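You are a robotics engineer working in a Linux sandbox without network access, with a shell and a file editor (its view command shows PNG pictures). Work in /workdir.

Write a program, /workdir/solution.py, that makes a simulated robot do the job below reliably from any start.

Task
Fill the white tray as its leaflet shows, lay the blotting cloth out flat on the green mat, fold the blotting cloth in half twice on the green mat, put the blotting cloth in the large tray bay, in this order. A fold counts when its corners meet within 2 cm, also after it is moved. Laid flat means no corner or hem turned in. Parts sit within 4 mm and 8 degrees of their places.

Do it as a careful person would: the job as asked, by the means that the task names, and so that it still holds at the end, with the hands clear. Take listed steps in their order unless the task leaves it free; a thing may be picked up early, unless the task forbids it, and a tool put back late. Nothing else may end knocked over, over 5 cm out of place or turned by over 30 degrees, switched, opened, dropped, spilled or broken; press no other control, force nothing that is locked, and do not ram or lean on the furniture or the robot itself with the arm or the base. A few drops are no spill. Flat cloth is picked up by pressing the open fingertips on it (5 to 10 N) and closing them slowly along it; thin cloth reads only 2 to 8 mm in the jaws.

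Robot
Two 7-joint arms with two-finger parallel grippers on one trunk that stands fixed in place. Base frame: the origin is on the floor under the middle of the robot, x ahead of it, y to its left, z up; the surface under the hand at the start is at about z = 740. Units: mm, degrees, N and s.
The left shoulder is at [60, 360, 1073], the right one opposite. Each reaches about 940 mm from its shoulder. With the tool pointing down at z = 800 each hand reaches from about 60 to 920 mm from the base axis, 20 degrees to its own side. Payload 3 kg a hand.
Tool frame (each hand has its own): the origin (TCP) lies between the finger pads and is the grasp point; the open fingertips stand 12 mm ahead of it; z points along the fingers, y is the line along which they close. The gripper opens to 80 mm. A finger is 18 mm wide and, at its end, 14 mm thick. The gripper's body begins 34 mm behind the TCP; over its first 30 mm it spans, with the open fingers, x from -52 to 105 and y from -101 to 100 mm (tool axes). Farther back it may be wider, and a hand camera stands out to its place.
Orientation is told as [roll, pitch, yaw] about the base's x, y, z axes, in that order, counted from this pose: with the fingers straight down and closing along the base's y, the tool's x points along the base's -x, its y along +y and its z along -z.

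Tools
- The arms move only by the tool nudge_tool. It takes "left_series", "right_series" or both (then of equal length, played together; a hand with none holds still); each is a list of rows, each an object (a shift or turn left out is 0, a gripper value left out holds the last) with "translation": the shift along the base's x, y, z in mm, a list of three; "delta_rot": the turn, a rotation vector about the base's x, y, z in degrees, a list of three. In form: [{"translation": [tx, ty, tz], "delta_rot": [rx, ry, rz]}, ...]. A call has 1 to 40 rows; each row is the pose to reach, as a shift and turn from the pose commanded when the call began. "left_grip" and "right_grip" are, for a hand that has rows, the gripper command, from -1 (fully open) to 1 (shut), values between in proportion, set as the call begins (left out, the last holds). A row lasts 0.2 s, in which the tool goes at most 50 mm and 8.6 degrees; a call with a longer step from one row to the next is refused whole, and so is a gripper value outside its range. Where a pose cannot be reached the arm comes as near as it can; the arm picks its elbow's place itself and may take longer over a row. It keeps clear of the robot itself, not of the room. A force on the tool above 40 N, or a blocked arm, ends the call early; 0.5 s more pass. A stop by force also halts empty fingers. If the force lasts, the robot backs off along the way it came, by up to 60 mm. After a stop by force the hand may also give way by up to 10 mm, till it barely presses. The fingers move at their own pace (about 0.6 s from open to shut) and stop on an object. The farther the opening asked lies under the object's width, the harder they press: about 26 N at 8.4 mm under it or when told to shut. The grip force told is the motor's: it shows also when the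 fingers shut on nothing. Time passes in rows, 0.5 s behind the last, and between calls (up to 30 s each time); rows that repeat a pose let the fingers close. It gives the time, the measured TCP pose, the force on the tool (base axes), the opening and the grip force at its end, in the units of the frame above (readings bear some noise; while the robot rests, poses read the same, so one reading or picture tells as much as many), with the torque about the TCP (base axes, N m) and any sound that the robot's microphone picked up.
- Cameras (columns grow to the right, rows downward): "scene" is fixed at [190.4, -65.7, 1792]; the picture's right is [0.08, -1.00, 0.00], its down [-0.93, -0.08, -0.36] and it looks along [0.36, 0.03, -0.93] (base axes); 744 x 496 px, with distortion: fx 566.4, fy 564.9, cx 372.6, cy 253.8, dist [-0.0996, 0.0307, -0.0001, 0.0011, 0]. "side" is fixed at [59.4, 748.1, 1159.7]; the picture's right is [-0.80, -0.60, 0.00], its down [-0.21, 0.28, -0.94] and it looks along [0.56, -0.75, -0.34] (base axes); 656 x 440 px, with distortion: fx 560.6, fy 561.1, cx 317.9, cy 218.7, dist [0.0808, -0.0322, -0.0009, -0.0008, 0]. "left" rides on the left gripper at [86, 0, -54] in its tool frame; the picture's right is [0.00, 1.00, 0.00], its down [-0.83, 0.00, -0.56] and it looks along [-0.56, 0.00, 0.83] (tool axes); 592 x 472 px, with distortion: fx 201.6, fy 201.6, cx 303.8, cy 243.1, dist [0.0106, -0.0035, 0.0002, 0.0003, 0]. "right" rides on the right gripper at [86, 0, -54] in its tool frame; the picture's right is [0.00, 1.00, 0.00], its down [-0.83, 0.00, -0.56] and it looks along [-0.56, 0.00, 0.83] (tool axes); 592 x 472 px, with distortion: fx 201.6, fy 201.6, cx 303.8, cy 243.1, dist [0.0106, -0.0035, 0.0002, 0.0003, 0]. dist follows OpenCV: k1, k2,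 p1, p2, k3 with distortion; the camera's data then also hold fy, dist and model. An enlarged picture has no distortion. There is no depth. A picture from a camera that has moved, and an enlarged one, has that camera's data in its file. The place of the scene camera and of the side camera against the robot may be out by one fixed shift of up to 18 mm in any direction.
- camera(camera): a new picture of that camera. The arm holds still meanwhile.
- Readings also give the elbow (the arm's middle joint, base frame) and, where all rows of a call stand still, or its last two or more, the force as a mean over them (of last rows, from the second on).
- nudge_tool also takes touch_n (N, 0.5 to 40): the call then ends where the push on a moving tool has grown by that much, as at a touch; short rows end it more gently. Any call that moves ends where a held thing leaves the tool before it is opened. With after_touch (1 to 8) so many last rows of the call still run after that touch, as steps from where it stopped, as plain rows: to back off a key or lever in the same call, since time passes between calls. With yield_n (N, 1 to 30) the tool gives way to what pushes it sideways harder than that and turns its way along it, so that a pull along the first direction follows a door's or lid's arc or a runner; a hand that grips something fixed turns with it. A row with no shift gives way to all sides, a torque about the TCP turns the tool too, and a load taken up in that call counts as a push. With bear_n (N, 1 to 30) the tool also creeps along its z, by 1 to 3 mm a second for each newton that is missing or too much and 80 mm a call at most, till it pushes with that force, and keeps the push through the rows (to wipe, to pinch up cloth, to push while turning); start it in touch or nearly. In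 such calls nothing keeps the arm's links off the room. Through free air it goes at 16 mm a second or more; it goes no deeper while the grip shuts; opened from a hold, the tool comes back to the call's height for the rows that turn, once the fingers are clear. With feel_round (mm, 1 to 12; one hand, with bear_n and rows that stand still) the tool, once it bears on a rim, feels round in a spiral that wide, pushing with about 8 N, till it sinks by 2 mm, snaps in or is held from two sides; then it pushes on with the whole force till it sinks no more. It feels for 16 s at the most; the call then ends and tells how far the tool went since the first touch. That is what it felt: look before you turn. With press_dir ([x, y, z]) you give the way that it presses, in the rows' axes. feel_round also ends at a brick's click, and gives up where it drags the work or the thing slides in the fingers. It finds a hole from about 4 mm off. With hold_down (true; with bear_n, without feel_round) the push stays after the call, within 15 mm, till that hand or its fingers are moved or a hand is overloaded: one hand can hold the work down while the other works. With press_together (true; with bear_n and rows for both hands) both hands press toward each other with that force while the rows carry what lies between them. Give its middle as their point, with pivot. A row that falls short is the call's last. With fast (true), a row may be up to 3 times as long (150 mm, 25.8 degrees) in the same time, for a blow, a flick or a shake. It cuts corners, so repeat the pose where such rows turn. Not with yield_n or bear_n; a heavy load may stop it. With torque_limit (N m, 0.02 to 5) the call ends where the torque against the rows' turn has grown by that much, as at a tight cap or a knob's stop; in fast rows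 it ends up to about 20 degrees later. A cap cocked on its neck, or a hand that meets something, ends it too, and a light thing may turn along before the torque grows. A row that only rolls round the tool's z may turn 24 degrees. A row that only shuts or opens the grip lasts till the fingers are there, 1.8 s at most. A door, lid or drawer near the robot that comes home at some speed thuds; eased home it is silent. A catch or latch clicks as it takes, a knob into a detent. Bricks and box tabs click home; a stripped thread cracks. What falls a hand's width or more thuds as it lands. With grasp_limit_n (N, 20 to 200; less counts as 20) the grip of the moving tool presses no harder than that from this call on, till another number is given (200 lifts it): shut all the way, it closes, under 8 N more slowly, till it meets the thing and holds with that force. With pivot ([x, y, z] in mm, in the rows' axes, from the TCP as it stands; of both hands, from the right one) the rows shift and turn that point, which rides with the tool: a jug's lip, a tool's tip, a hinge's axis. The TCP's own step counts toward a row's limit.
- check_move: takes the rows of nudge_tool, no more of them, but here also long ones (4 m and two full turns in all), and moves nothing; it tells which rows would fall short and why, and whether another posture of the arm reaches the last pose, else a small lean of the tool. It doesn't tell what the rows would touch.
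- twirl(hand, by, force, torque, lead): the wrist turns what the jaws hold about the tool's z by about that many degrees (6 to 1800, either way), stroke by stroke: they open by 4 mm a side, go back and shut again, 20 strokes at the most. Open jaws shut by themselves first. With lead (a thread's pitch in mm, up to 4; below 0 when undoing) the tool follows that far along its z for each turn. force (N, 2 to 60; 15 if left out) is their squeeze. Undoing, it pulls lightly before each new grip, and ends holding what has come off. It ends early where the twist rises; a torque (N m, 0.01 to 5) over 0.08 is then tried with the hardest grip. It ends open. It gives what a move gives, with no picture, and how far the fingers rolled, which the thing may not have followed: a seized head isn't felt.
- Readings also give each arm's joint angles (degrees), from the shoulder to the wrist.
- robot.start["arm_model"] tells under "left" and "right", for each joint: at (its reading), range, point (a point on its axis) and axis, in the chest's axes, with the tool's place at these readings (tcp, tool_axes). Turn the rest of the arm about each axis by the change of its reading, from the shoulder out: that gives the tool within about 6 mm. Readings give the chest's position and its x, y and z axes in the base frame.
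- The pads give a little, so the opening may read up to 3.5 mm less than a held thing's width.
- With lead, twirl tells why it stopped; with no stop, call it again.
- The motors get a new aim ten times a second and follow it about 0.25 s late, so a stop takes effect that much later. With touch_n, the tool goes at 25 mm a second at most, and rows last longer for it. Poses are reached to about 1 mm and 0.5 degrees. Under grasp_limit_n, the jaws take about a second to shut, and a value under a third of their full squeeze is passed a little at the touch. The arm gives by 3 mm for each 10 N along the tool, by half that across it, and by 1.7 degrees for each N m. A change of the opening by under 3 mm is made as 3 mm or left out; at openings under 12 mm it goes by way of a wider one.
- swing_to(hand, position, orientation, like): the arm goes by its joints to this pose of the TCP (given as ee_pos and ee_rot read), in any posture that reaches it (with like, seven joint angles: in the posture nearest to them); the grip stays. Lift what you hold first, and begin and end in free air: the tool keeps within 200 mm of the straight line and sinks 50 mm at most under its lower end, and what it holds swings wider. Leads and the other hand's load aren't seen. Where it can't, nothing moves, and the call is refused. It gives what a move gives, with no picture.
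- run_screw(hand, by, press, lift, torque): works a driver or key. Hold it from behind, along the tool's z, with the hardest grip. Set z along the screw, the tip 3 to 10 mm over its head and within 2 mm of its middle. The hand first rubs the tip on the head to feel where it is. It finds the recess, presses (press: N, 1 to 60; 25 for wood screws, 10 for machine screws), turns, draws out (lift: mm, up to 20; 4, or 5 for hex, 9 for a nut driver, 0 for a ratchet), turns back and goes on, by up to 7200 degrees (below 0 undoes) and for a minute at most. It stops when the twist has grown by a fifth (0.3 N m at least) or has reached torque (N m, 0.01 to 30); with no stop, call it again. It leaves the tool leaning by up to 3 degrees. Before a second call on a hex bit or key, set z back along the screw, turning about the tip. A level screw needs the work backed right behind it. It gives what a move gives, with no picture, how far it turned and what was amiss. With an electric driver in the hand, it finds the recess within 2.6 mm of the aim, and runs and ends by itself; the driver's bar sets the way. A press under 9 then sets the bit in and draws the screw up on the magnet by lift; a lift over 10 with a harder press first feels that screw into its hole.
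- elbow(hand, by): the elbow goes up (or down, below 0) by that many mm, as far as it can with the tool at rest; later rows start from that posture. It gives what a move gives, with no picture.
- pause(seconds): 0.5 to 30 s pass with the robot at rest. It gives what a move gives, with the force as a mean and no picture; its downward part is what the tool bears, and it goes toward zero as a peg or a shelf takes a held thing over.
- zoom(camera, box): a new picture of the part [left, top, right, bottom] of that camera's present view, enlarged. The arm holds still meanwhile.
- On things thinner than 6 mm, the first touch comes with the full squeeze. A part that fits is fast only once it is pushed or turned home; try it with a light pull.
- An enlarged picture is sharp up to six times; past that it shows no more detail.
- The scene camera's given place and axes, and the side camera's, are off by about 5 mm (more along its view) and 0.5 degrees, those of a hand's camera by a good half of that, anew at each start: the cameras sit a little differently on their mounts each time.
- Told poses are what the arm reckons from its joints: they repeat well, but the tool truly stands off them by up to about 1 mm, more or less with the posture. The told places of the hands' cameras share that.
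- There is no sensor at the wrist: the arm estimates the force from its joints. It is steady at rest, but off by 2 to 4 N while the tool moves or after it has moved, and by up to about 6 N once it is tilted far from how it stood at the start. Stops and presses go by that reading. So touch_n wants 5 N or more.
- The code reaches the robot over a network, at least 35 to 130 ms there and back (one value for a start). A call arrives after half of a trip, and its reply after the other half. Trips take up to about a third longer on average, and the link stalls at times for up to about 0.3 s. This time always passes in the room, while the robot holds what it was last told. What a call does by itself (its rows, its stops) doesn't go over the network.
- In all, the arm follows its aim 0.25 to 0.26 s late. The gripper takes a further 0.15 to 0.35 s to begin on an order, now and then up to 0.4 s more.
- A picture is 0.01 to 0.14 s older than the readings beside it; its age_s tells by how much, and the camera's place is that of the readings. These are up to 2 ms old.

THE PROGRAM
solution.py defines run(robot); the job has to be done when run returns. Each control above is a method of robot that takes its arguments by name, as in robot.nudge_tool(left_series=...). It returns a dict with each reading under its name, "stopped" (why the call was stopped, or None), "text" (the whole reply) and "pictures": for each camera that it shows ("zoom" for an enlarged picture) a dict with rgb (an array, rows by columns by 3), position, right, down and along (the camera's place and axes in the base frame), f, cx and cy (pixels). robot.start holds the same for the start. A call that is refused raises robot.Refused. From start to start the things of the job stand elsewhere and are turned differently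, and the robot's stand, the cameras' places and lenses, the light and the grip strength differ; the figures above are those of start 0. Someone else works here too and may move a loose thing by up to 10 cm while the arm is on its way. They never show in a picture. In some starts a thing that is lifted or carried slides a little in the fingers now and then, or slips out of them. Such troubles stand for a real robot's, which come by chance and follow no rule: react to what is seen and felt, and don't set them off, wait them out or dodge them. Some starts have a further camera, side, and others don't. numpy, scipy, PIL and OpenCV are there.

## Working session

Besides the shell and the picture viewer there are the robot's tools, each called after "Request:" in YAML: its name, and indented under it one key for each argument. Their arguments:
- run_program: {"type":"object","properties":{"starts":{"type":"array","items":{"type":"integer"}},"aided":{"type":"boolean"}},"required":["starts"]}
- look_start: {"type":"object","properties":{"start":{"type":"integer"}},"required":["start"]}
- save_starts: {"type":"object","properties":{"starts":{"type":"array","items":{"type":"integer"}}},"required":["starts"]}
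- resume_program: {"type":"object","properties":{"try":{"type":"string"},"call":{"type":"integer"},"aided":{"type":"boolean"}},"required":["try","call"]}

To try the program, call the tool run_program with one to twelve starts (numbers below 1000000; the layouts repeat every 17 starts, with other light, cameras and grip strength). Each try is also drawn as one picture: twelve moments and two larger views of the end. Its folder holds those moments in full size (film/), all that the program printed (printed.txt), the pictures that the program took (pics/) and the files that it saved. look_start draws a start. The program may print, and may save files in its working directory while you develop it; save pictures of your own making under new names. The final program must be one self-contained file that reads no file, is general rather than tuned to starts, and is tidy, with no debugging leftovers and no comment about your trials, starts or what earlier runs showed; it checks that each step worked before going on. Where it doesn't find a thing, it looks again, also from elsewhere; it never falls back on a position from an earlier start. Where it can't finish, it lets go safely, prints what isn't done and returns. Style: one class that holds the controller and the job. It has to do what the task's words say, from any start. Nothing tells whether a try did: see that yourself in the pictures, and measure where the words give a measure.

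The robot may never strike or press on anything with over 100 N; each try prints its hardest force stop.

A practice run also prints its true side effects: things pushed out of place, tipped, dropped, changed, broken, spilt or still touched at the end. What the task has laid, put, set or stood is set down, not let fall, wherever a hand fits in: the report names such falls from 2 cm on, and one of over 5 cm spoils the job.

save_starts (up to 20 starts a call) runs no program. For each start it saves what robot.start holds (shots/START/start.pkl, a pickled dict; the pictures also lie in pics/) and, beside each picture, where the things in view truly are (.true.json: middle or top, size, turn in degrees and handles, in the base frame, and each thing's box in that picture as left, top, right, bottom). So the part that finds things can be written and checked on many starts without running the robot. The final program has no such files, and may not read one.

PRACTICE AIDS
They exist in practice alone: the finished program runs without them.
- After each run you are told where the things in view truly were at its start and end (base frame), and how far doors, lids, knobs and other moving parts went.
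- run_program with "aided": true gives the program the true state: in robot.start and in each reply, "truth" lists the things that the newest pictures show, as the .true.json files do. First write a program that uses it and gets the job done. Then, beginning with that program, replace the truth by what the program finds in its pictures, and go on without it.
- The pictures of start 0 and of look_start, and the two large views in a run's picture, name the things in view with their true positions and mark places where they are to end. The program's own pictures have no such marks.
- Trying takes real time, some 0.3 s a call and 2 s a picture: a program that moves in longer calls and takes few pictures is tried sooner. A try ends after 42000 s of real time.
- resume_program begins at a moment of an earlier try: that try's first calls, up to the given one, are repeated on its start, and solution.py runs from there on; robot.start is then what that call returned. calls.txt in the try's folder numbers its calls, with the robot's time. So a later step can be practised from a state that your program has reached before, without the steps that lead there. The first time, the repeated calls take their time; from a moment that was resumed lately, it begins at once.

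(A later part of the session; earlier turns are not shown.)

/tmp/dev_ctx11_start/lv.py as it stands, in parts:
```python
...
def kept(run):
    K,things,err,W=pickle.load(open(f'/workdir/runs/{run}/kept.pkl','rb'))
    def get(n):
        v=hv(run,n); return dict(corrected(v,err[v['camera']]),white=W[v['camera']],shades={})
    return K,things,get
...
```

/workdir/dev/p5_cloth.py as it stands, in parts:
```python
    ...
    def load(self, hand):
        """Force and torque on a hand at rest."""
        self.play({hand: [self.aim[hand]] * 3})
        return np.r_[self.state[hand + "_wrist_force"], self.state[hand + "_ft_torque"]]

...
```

```bash
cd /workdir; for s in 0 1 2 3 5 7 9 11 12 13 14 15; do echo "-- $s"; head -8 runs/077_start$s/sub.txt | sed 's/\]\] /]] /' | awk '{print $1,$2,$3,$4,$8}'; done
```

```text
-- 0
up 11 [[21,0,8],[26,-1,7],[19,-5,9],[23,-3,18]] 249.7 -1.0]
rel 14 [[28,-1,6],[31,1,9],[23,-6,11],[23,-2,19]] 55.0 -1.3]
ast 18 [[30,1,1],[30,2,11],[23,-6,14],[20,-3,15]] 7.0 8.9]
spr 12 [[30,2,1],[32,2,3],[27,-8,5],[23,-5,8]] 7.8 0.8]
off 14 [[30,2,1],[33,3,4],[27,-8,6],[22,-5,9]] 53.2 -2.0]
pin 14 [[30,2,1],[31,3,4],[26,-7,6],[20,-4,9]] 5.9 6.6]
s32 11 [[27,3,1],[29,3,2],[25,-6,4],[22,-5,5]] 7.1 6.9]
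end 13 [[28,4,1],[30,4,3],[25,-6,5],[21,-5,7]] 55.2 -1.3]
-- 1
up 27 [[14,0,-1],[28,3,5],[22,-3,14],[20,12,22]] 249.3 1.4]
rel 23 [[23,1,1],[33,1,9],[23,1,13],[20,-2,24]] 55.0 -0.2]
ast 21 [[28,-2,1],[33,3,2],[23,0,3],[18,-1,16]] 7.0 6.9]
spr 17 [[27,-2,1],[33,1,2],[23,-1,3],[18,-4,9]] 7.4 3.1]
off 18 [[27,-2,1],[33,1,3],[23,-1,4],[17,-6,9]] 54.4 0.3]
pin 19 [[27,-2,1],[33,1,3],[23,-1,3],[16,-5,9]] 6.1 4.3]
s32 15 [[25,-2,1],[31,1,3],[21,-1,3],[17,-6,4]] 6.9 5.3]
end 17 [[26,-3,1],[32,2,3],[22,-2,3],[17,-6,8]] 56.5 0.1]
-- 2
up 26 [[26,7,-5],[15,2,-1],[25,-3,9],[26,12,20]] 249.1 -0.7]
rel 29 [[26,-5,1],[20,-7,2],[28,-1,14],[30,-2,28]] 54.9 -0.5]
ast 25 [[31,9,4],[33,4,1],[29,-2,13],[25,-8,21]] 7.4 7.8]
spr 18 [[32,6,3],[33,-2,1],[31,-4,8],[28,-6,16]] 8.2 0.7]
off 19 [[31,7,3],[33,-1,1],[32,-3,9],[28,-7,16]] 54.5 -1.1]
pin 21 [[32,6,3],[33,-3,2],[30,-5,11],[26,-6,19]] 6.4 6.5]
s32 15 [[30,6,1],[33,-3,1],[32,-3,3],[32,-8,7]] 7.3 4.0]
end 18 [[31,7,1],[33,-3,1],[32,-3,6],[32,-8,11]] 56.7 1.3]
-- 3
up 22 [[12,0,-2],[17,-2,20],[19,0,10],[19,0,18]] 250.3 -0.9]
rel 24 [[20,-1,1],[19,8,23],[21,-4,16],[18,4,20]] 56.7 -0.1]
ast 20 [[23,-5,1],[25,9,15],[22,-2,13],[18,4,11]] 7.1 6.3]
spr 18 [[23,-6,1],[30,9,9],[25,-1,6],[20,6,6]] 7.7 0.0]
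off 19 [[23,-6,1],[29,9,10],[25,-1,6],[18,6,7]] 55.5 -1.0]
pin 19 [[23,-6,1],[29,9,10],[25,-1,7],[18,7,8]] 6.1 2.5]
s32 17 [[22,-6,1],[29,8,6],[25,-2,5],[20,4,5]] 7.2 0.5]
end 17 [[22,-6,1],[29,8,8],[24,-3,6],[19,5,6]] 58.0 -2.0]
-- 5
up 25 [[19,1,2],[27,2,12],[22,-5,10],[26,4,26]] 249.1 0.1]
rel 28 [[20,4,1],[32,6,8],[27,1,12],[26,-3,27]] 55.6 -3.0]
ast 25 [[13,-16,1],[28,-8,1],[24,2,14],[20,-4,21]] 7.6 9.2]
spr 27 [[12,4,2],[26,8,3],[22,19,7],[21,20,22]] 8.5 0.8]
off 21 [[15,5,1],[29,13,1],[27,19,5],[27,16,14]] 54.5 -1.3]
pin 21 [[14,6,1],[29,13,1],[27,20,8],[26,16,16]] 6.0 4.9]
s32 22 [[12,5,1],[29,17,1],[26,21,7],[27,17,8]] 7.3 3.1]
end 22 [[13,6,1],[30,14,1],[26,19,7],[27,17,14]] 56.3 -1.2]
-- 7
up 21 [[16,-1,-4],[24,5,7],[21,1,16],[15,-2,9]] 249.1 -0.5]
rel 18 [[23,1,1],[29,0,16],[22,1,17],[15,7,16]] 55.1 -1.0]
ast 15 [[26,-2,1],[28,2,11],[21,-1,11],[14,2,10]] 7.4 6.4]
spr 16 [[26,-2,1],[28,-1,12],[23,1,12],[16,3,12]] 8.3 0.4]
off 16 [[26,-2,1],[29,0,12],[23,2,12],[16,4,12]] 54.4 0.1]
pin 17 [[26,-2,1],[29,4,10],[23,4,11],[14,5,11]] 6.0 6.2]
s32 12 [[24,-2,1],[28,4,4],[22,4,5],[16,5,5]] 7.4 4.8]
end 12 [[24,-2,1],[28,4,7],[22,4,7],[16,4,8]] 56.5 -1.3]
-- 9
up 33 [[18,4,-4],[28,-2,9],[21,1,16],[-4,1,17]] 248.9 -0.4]
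rel 34 [[26,1,1],[30,7,10],[21,-5,22],[2,-13,9]] 55.4 -1.0]
ast 20 [[28,-3,1],[30,3,6],[28,-7,10],[13,-6,11]] 6.9 7.2]
spr 22 [[28,2,1],[31,6,4],[28,-3,12],[14,-6,8]] 7.1 2.4]
off 21 [[28,3,1],[32,7,5],[28,-3,13],[14,-4,7]] 53.5 -0.3]
pin 20 [[28,3,1],[31,7,5],[27,-4,12],[14,-4,8]] 6.0 4.6]
s32 17 [[26,2,1],[29,7,4],[28,-2,3],[16,-4,4]] 7.1 3.7]
end 17 [[26,3,1],[29,7,4],[27,-2,11],[16,-4,7]] 56.5 -0.7]
-- 11
up 27 [[16,1,-3],[22,2,3],[22,-4,9],[24,-9,20]] 249.4 0.0]
rel 21 [[20,-2,2],[26,-4,7],[26,-2,15],[25,0,22]] 55.7 -0.3]
ast 15 [[24,-6,1],[29,-7,1],[27,0,8],[25,0,13]] 7.3 4.8]
spr 12 [[24,-17,1],[29,-18,1],[29,-13,8],[24,-15,11]] 8.0 1.7]
off 12 [[25,-17,1],[29,-18,1],[29,-14,7],[24,-16,12]] 55.5 -1.0]
pin 13 [[25,-17,1],[29,-18,1],[29,-14,7],[24,-15,12]] 6.5 0.5]
s32 7 [[24,-17,0],[29,-20,1],[28,-15,4],[25,-15,5]] 7.3 2.2]
end 10 [[25,-17,1],[29,-19,1],[28,-16,6],[25,-17,10]] 57.1 -3.1]
-- 12
up 25 [[18,0,0],[25,0,11],[21,-4,8],[24,-7,23]] 248.8 0.2]
rel 21 [[27,2,1],[31,5,13],[25,0,14],[23,0,22]] 55.8 0.4]
ast 16 [[29,-2,1],[32,3,5],[25,0,4],[21,0,15]] 7.3 5.7]
spr 11 [[29,-2,1],[31,3,6],[26,-1,6],[21,-1,9]] 7.6 2.5]
off 13 [[29,-2,1],[31,3,6],[25,0,6],[20,-3,10]] 55.3 -0.7]
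pin 13 [[29,-2,1],[31,3,6],[25,0,6],[20,-4,9]] 6.2 3.1]
s32 11 [[28,-3,1],[30,2,4],[25,-2,4],[21,-4,5]] 7.3 3.4]
end 11 [[28,-1,1],[31,3,5],[26,-1,5],[22,-3,9]] 56.8 -2.2]
-- 13
up 21 [[12,-1,-4],[22,-1,7],[16,1,6],[19,1,17]] 249.5 0.5]
rel 17 [[19,-8,1],[26,-6,10],[18,-10,10],[17,-9,18]] 55.5 0.6]
ast 23 [[24,-12,1],[26,-10,7],[20,-16,4],[8,-17,17]] 7.6 7.5]
spr 17 [[23,-12,1],[26,-10,3],[19,-17,2],[13,-19,10]] 8.0 2.7]
off 15 [[23,-11,1],[26,-10,4],[19,-17,2],[14,-17,9]] 55.5 -1.2]
pin 15 [[23,-11,1],[26,-10,4],[19,-17,2],[14,-17,10]] 6.7 5.4]
s32 12 [[21,-11,1],[24,-10,2],[17,-18,2],[15,-18,5]] 8.0 5.0]
end 12 [[22,-11,1],[26,-10,5],[18,-17,2],[16,-18,8]] 57.0 0.8]
-- 14
up 27 [[18,2,-5],[23,-3,4],[21,-5,9],[24,11,20]] 249.6 -0.2]
rel 25 [[23,12,1],[27,13,10],[22,13,15],[22,8,26]] 55.7 -1.8]
ast 15 [[26,18,1],[28,17,5],[24,15,6],[22,10,13]] 7.1 3.7]
spr 14 [[26,20,1],[28,20,2],[24,17,3],[19,13,10]] 7.5 0.9]
off 13 [[26,20,1],[28,20,2],[24,18,3],[20,12,9]] 54.6 -0.7]
pin 13 [[26,20,1],[28,20,2],[24,17,3],[19,13,8]] 5.9 3.6]
s32 9 [[24,21,1],[26,20,2],[23,18,3],[22,13,6]] 7.2 2.8]
end 10 [[24,20,1],[27,20,2],[23,18,3],[22,13,7]] 57.0 0.1]
-- 15
up 24 [[16,2,-4],[22,10,8],[21,-3,6],[23,-3,18]] 249.4 -1.9]
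rel 14 [[24,-2,1],[29,-2,10],[23,-5,11],[21,-2,15]] 55.8 -2.3]
ast 14 [[27,-5,1],[28,-3,10],[24,-4,9],[21,-4,14]] 7.1 5.6]
spr 10 [[26,-4,1],[28,-5,7],[23,-7,7],[20,-7,8]] 7.6 2.2]
off 10 [[26,-4,1],[29,-4,7],[24,-6,7],[20,-6,8]] 54.8 -2.2]
pin 9 [[26,-4,1],[29,-4,7],[24,-6,7],[20,-6,7]] 6.2 4.8]
s32 7 [[26,-5,1],[28,-4,5],[23,-6,5],[21,-7,6]] 7.2 3.4]
end 9 [[25,-4,1],[28,-3,6],[23,-5,6],[21,-7,7]] 57.9 -4.0]
```

```bash
cd /workdir; cat dev/mont.py; grep -n "camera\|zoom" runs/077_start9/calls.txt | sed -n '18,50p' | cut -c1-110; ls runs/077_start9/pics | grep png | tr '\n' ' '
```

```text
import sys,cv2,numpy as np
# mont.py out cols width files...
out,cols,w=sys.argv[1],int(sys.argv[2]),int(sys.argv[3]); fs=sys.argv[4:]
ims=[]
for f in fs:
    im=cv2.imread(f); im=cv2.resize(im,(w,int(im.shape[0]*w/im.shape[1])),interpolation=cv2.INTER_AREA if w<im.shape[1] else cv2.INTER_CUBIC)
    cv2.putText(im,f.split('/')[-1][:-4][:24],(3,14),0,.45,(0,0,255),1); ims.append(im)
h=max(i.shape[0] for i in ims)
ims=[np.pad(i,((0,h-i.shape[0]),(0,0),(0,0))) for i in ims]
while len(ims)%cols: ims.append(ims[0]*0)
cv2.imwrite(out,np.vstack([np.hstack(ims[i:i+cols]) for i in range(0,len(ims),cols)]))
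30:30 64.7 s zoom
31:31 64.8 s zoom
33:33 70.7 s camera
41:41 85.3 s zoom
42:42 85.4 s zoom
43:43 85.5 s zoom
44:44 85.5 s zoom
47:47 99.7 s camera
48:48 99.8 s camera
72:72 165.3 s zoom
78:78 180.3 s zoom
84:84 193.2 s zoom
85:85 193.4 s zoom
86:86 193.5 s camera
89:89 203.9 s camera
90:90 204.0 s camera
98:98 225.8 s zoom
100:100 229.7 s camera
132:132 281.0 s zoom
133:133 281.1 s camera
135:135 284.8 s camera
145:145 309.4 s camera
146:146 309.5 s camera
150:150 318.4 s camera
154:154 323.6 s camera
158:158 327.8 s camera
160:160 329.5 s camera
164:164 336.6 s camera
167:167 339.3 s camera
171:171 343.4 s camera
174:174 353.0 s zoom
175:175 353.2 s camera
177:177 358.2 s camera
000_left.png 000_right.png 000_scene.png 000_side.png 002_scene.png 004_left.png 007_left.png 009_left.png 013_right.png 016_right.png 018_right.png 020_right.png 023_zoom.png 024_zoom.png 025_zoom.png 027_zoom.png 028_zoom.png 029_zoom.png 032_left.png 035_zoom.png 036_zoom.png 037_zoom.png 038_zoom.png 041_right.png 051_zoom.png 052_zoom.png 053_zoom.png 054_zoom.png 059_right.png 060_left.png 091_zoom.png 098_zoom.png 106_zoom.png 107_zoom.png 108_scene.png 112_right.png 113_left.png 122_zoom.png 125_right.png 160_zoom.png 161_scene.png 163_right.png 174_right.png 175_right.png 180_right.png 184_right.png 188_right.png 190_right.png 195_right.png 198_right.png 202_right.png 206_zoom.png 207_scene.png 209_right.png 
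```

```bash
cd /workdir; P=runs/077_start9/pics; python3 dev/mont.py /tmp/m.png 3 620 $P/122_zoom.png $P/160_zoom.png $P/163_right.png runs/077_start12/pics/$(ls runs/077_start12/pics | grep zoom.png | tail -2 | head -1) runs/077_start3/pics/$(ls runs/077_start3/pics | grep zoom.png | tail -2 | head -1) $P/206_zoom.png; python3 - <<'E'
import pickle,numpy as np
for k in pickle.load(open('/workdir/runs/077_start9/kept.pkl','rb'))[0]: print(k[0],k[2]['own_corners'])
E
sed -n '99,133p' runs/077_start9/calls.txt | tr '\n' ';'
```

```text
1 [[435.0, -475.0, 741.0], [705.0, -492.0, 741.0], [712.0, -211.0, 741.0], [441.0, -211.0, 745.0]]
3 [[478.0, -476.0, 741.0], [481.0, -483.0, 741.0], [487.0, -452.0, 744.0], [484.0, -482.0, 743.0]]
4 [[514.0, -54.0, 748.0], [513.0, -49.0, 745.0], [515.0, -37.0, 751.0], [509.0, -46.0, 755.0]]
99 229.6 s nudge_tool;100 229.7 s camera;101 231.1 s nudge_tool;102 232.3 s nudge_tool;103 233.7 s nudge_tool;104 234.9 s nudge_tool;105 236.7 s nudge_tool;106 237.4 s nudge_tool;107 238.3 s nudge_tool;108 246.0 s nudge_tool;109 247.8 s nudge_tool;110 248.7 s nudge_tool;111 249.9 s nudge_tool;112 251.4 s nudge_tool;113 252.9 s nudge_tool;114 254.5 s nudge_tool;115 255.9 s nudge_tool;116 258.5 s nudge_tool;117 259.5 s nudge_tool;118 260.7 s nudge_tool;119 262.2 s nudge_tool;120 264.1 s nudge_tool;121 265.1 s nudge_tool;122 266.7 s nudge_tool;123 268.1 s nudge_tool;124 270.7 s nudge_tool;125 271.7 s nudge_tool;126 272.8 s nudge_tool;127 274.3 s nudge_tool;128 275.3 s nudge_tool;129 276.5 s nudge_tool;130 278.1 s nudge_tool;131 280.9 s nudge_tool;132 281.0 s zoom;133 281.1 s camera;
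```

View /tmp/m.png

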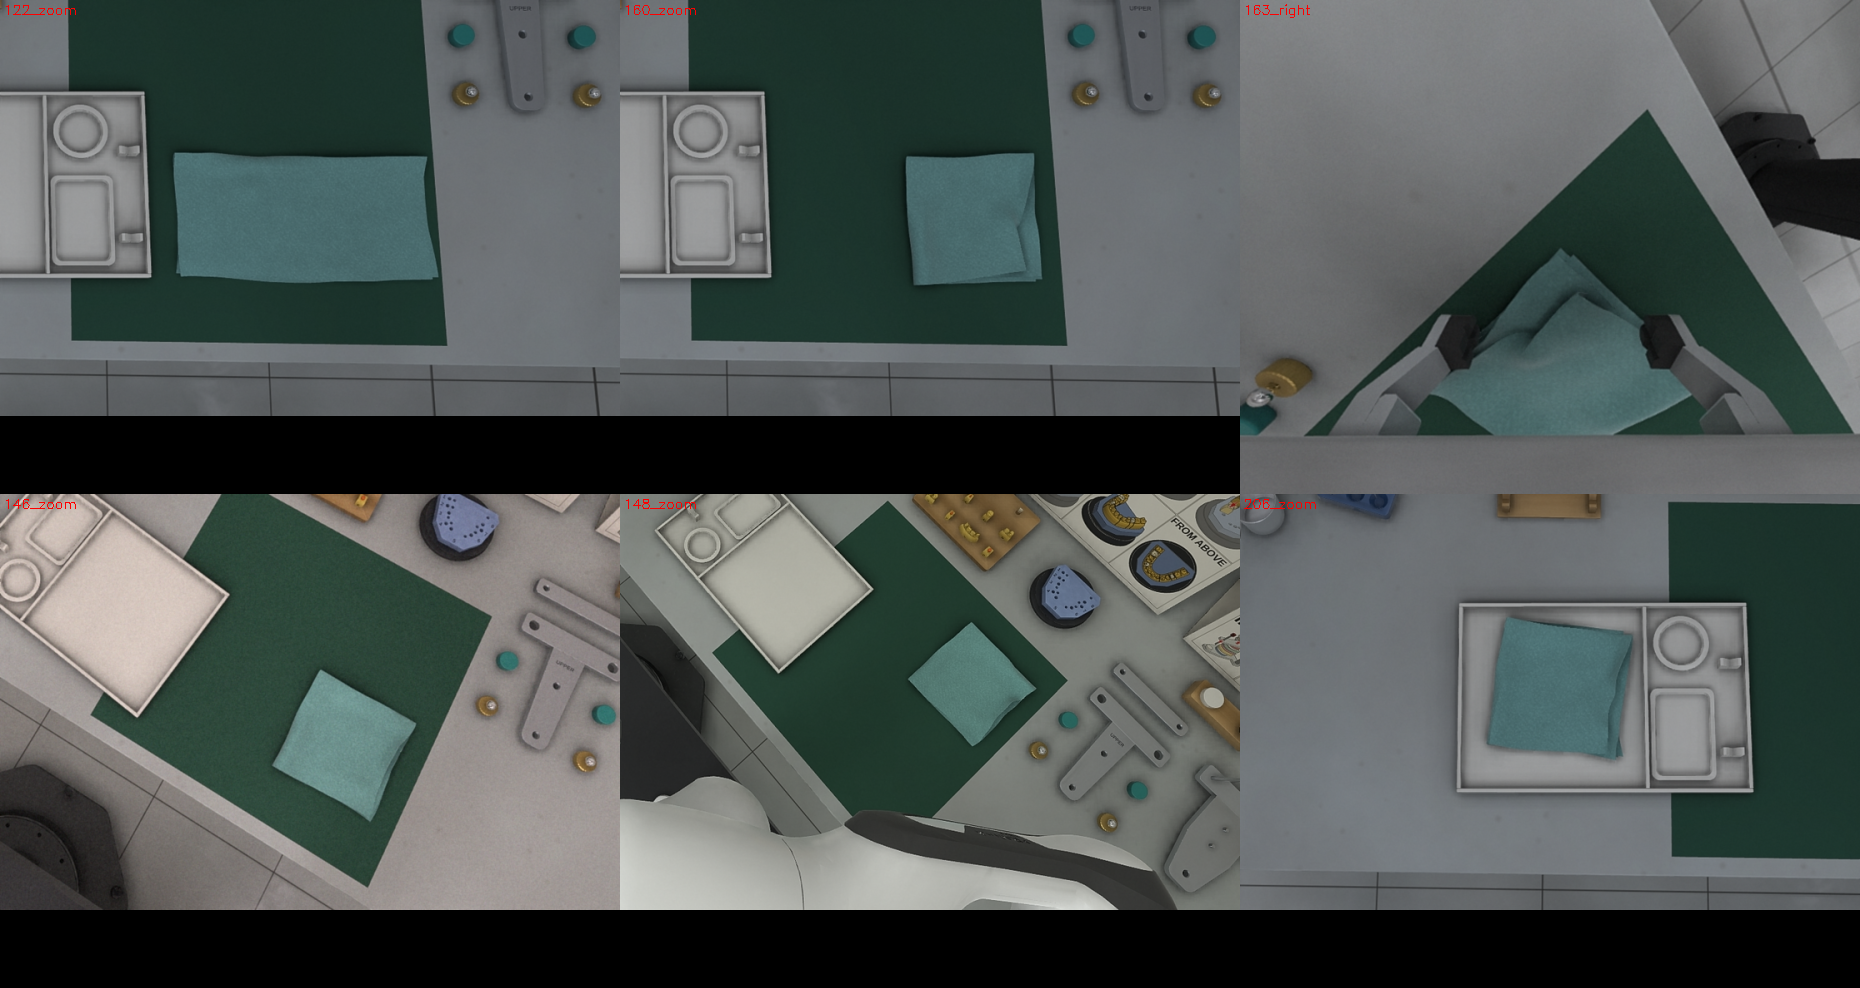

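```bash
cd /workdir; for s in 22 27 17; do echo "== $s"; cat runs/073_start$s/printed.txt | cut -c1-200 | head -50; done; for s in 18 19 20 21 24 25 26 28 29; do echo "== $s"; grep -v "^S \|^plan [lr]" runs/073_start$s/printed.txt | cut -c1-160 | head -20; done
```

```text
== 22
plan l s0 lean[18.0, 3.0]
STOP ['carry_part', 'line_up'] manded pose  Trying again: the brush left the fingers.
plan plate none
plan plate none
rake plate True
STOP ['carry_part', 'line_up'] anded pose i Trying again: the plate left the fingers.
off plate [1.9, -2.8, 0.0] err [-1.8, 1.6, 8.5]
Stopped: the cup was not found. Not done: put the cup in the tray, put the brush in the tray, lay the cloth out flat, fold it once, fold it a second time, put it in the bay.
END [[0, 0, 8], [5, -18, 8], [-11, 36, -9]] 254.1
== 27
slid [-12. -20.]
Stopped: the cup was not found. Not done: put the cup in the tray, put the brush in the tray, lay the cloth out flat, fold it once, fold it a second time, put it in the bay.
END [[1, 0, 0], [0, 1, 4], [450, -8, -19]] 198.0
== 17
slid [  0. -12.]
plan r s-30 lean[0.0, 0.0]
STOP ['<genexpr>', 'slide'] t at 40 N (t S 0 0.89 0.909 [98,93,121,81] z 757.0
STOP ['<genexpr>', 'slide'] t at 40 N (t S 0 0.83 0.854 [98,93,101,132] z 755.0
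STOP ['<genexpr>', 'slide'] t at 41 N (t STOP ['<genexpr>', 'slide'] t at 43 N (t S 0 0.78 0.795 [104,92,106,87] z 764.0
slid [-12.   4.]
off cup [-3.3, 1.0, 0.0] err [0.4, 3.0, 0.0]
off brush [-4.6, 0.6, 0.5] err [-0.1, -0.2, -0.3]
plan r s20 lean[0.0, 0.0]
S 0 0.79 0.804 [98,93,106,94] z 759.0
S 0 0.8 0.819 [98,93,111,93] z 759.0
S 0 0.81 0.824 [98,92,115,89] z 758.0
S 0 0.77 0.787 [98,92,130,93] z 767.0
S 0 0.77 0.781 [99,93,137,93] z 760.0
Stopped: the cloth did not lie as it should. Not done: lay the cloth out flat, fold it once, fold it a second time, put it in the bay.
END [[-2, 0, 0], [-1, 0, 0], [-2, 1, 0]] 877.5
== 18
slid [12. 32.]
plan brush none
plan brush none
rake brush True
Done: the tray is filled and the folded cloth lies in its large bay.
END [[-1, -1, -1], [0, -1, 0], [-1, 0, 0]] 487.4
== 19
slid [ 0. 16.]
mb [0.2, 2.2, -1.3]
plan brush none
plan brush none
Trying again: the brush has been moved.
mb [0.5, 2.4, -3.3]
off brush [1.7, 0.5, -0.0] err [-1.2, -0.3, 0.2]
off brush [1.6, 0.5, -0.1] err [-1.1, -0.3, 0.3]
Done: the tray is filled and the folded cloth lies in its large bay.
END [[0, 0, 0], [1, 0, 0], [2, 0, 0]] 497.0
== 20
slid [ 0. 44.]
mb [-1.8, -1.4, -0.9]
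mb [2.1, 0.9, -1.4]
off brush [2.0, 0.0, -0.0] err [-0.6, -0.1, 0.2]
off brush [2.0, 0.2, 0.4] err [-0.6, -0.3, -0.2]
Done: the tray is filled and the folded cloth lies in its large bay.
END [[0, -1, 0], [0, 0, 0], [2, 0, 0]] 469.3
== 21
off cup [-2.0, -2.1, 0.0] err [2.1, -1.8, 0.0]
mb [-1.7, 0.9, 0.2]
Done: the tray is filled and the folded cloth lies in its large bay.
END [[-1, -1, 0], [0, 0, 0], [-2, 0, 0]] 437.1
== 24
slid [ 0. 44.]
off cup [-0.0, 2.7, 0.0] err [-1.2, 3.9, 0.0]
mb [-1.2, -0.5, -2.1]
off cup [-0.2, 2.2, 0.0] err [-1.3, 3.3, 0.0]
Done: the tray is filled and the folded cloth lies in its large bay.
END [[-1, -1, 0], [0, -1, 0], [-1, 0, 0]] 484.4
== 25
off cup [-1.8, 0.4, 0.0] err [-0.7, -1.3, 0.0]
Done: the tray is filled and the folded cloth lies in its large bay.
END [[0, 0, 0], [-1, 0, 0], [1, 1, 0]] 405.7
== 26
slid [ 0. 40.]
mb [0.4, 0.7, 1.4]
plan brush none
plan brush none
rake brush True
mb [0.3, 1.5, 2.0]
plan brush none
plan brush none
rake brush True
mb [-0.3, 0.7, 1.3]
off brush [2.6, 0.5, 0.0] err [-0.3, 0.6, 0.2]
off brush [2.6, 0.5, 0.4] err [-0.2, 0.5, -0.2]
Done: the tray is filled and the folded cloth lies in its large bay.
END [[0, -1, 0], [1, 0, 0], [3, 0, 0]] 565.0
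== 28
slid [0. 0.]
off brush [4.5, 0.6, 0.0] err [0.4, 0.8, 0.2]
mb [0.4, 0.9, -2.4]
Done: the tray is filled and the folded cloth lies in its large bay.
END [[-1, 0, 0], [-1, 1, 0], [-1, 0, 0]] 513.7
== 29
slid [ 0. 20.]
mb [0.1, -0.8, -2.0]
Done: the tray is filled and the folded cloth lies in its large bay.
END [[0, -1, -1], [0, 0, 0], [0, 0, 0]] 418.8
```

```bash
cd /workdir; cat dev/offr.py; sed -n '28,75p' runs/073_start22/calls.txt | cut -c1-230
```

```text
import sys; sys.path.insert(0,'/workdir/dev')
from offcal import *
import os
class R(J):
    def __init__(s,run):
        s.d='/workdir/runs/'+run; J.__init__(s,s.d); s.w=80.; c='/tmp/cal_'+run+'.pkl'
        if os.path.exists(c): s.errors,s.white,s.things=pickle.load(open(c,'rb'))
        else: s.calibrate(); pickle.dump((s.errors,s.white,s.things),open(c,'wb'))
        s.filled=[]; s.tray_home=s.things['tray'][:]
    def width(s,h): return s.w
    def v(s,n,w=80.):
        f=glob.glob(f'{s.d}/pics/{n:03d}_*.png')[0]; cam=f[:-4].split('_')[-1]; p=pic(f); s.w=w
        if cam in S.HANDS:
            A=np.c_[p['right'],p['down'],p['along']]; M=np.c_[[0,1,0],S.unit([-.8256,0,-.5643]),S.unit([-.5643,0,.8256])]
            U,_,V=np.linalg.svd(A@M.T); r=U@V; s.P[cam]=(np.array(p['position'])-r@[86,0,-54],r)
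        return s.view(cam if cam!='zoom' else 'scene',p)
def draw(view,thing,pose,im=None,col=(0,0,255),k=2):
    if im is None: im=cv2.resize(view['rgb'][:,:,::-1].astype(np.uint8),None,fx=k,fy=k,interpolation=cv2.INTER_CUBIC)
    for u in S.project(view,S.carry(pose,S.LOOKS[thing][2][:,:3])):
        if np.abs(u).max()<3000: cv2.circle(im,tuple(((u+.5)*k-.5).round().astype(int).tolist()),1,col,-1)
    return im
def show(p): return p[0].round(1),round(S.heading(p[1][:,0]),1),p[1][:2,2].round(2)
28 76.5 s nudge_tool
29 76.6 s zoom
30 76.8 s zoom
31 76.9 s zoom
32 77.0 s zoom
33 78.4 s zoom
34 78.6 s zoom
35 78.7 s zoom
36 78.8 s zoom
37 83.7 s nudge_tool
38 83.8 s camera
39 87.4 s nudge_tool
40 87.5 s camera
41 87.8 s camera
42 92.5 s nudge_tool
43 92.6 s camera
44 93.9 s nudge_tool
45 95.3 s nudge_tool
46 96.5 s nudge_tool
47 97.9 s nudge_tool
48 101.7 s nudge_tool
49 102.6 s nudge_tool
50 104.2 s nudge_tool
51 105.6 s nudge_tool
52 110.0 s nudge_tool
53 115.3 s swing_to
54 115.5 s zoom
55 115.6 s zoom
56 115.7 s zoom
57 115.8 s zoom
58 136.6 s nudge_tool
59 136.7 s camera
60 138.0 s nudge_tool
61 139.4 s nudge_tool
62 142.1 s nudge_tool
63 143.5 s nudge_tool
64 147.3 s nudge_tool
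65 147.4 s zoom
66 147.6 s zoom
67 147.7 s zoom
68 147.8 s zoom
69 157.4 s nudge_tool
70 157.5 s camera
71 158.8 s nudge_tool
72 160.2 s nudge_tool
73 161.9 s nudge_tool
74 163.4 s nudge_tool
75 165.8 s nudge_tool
```

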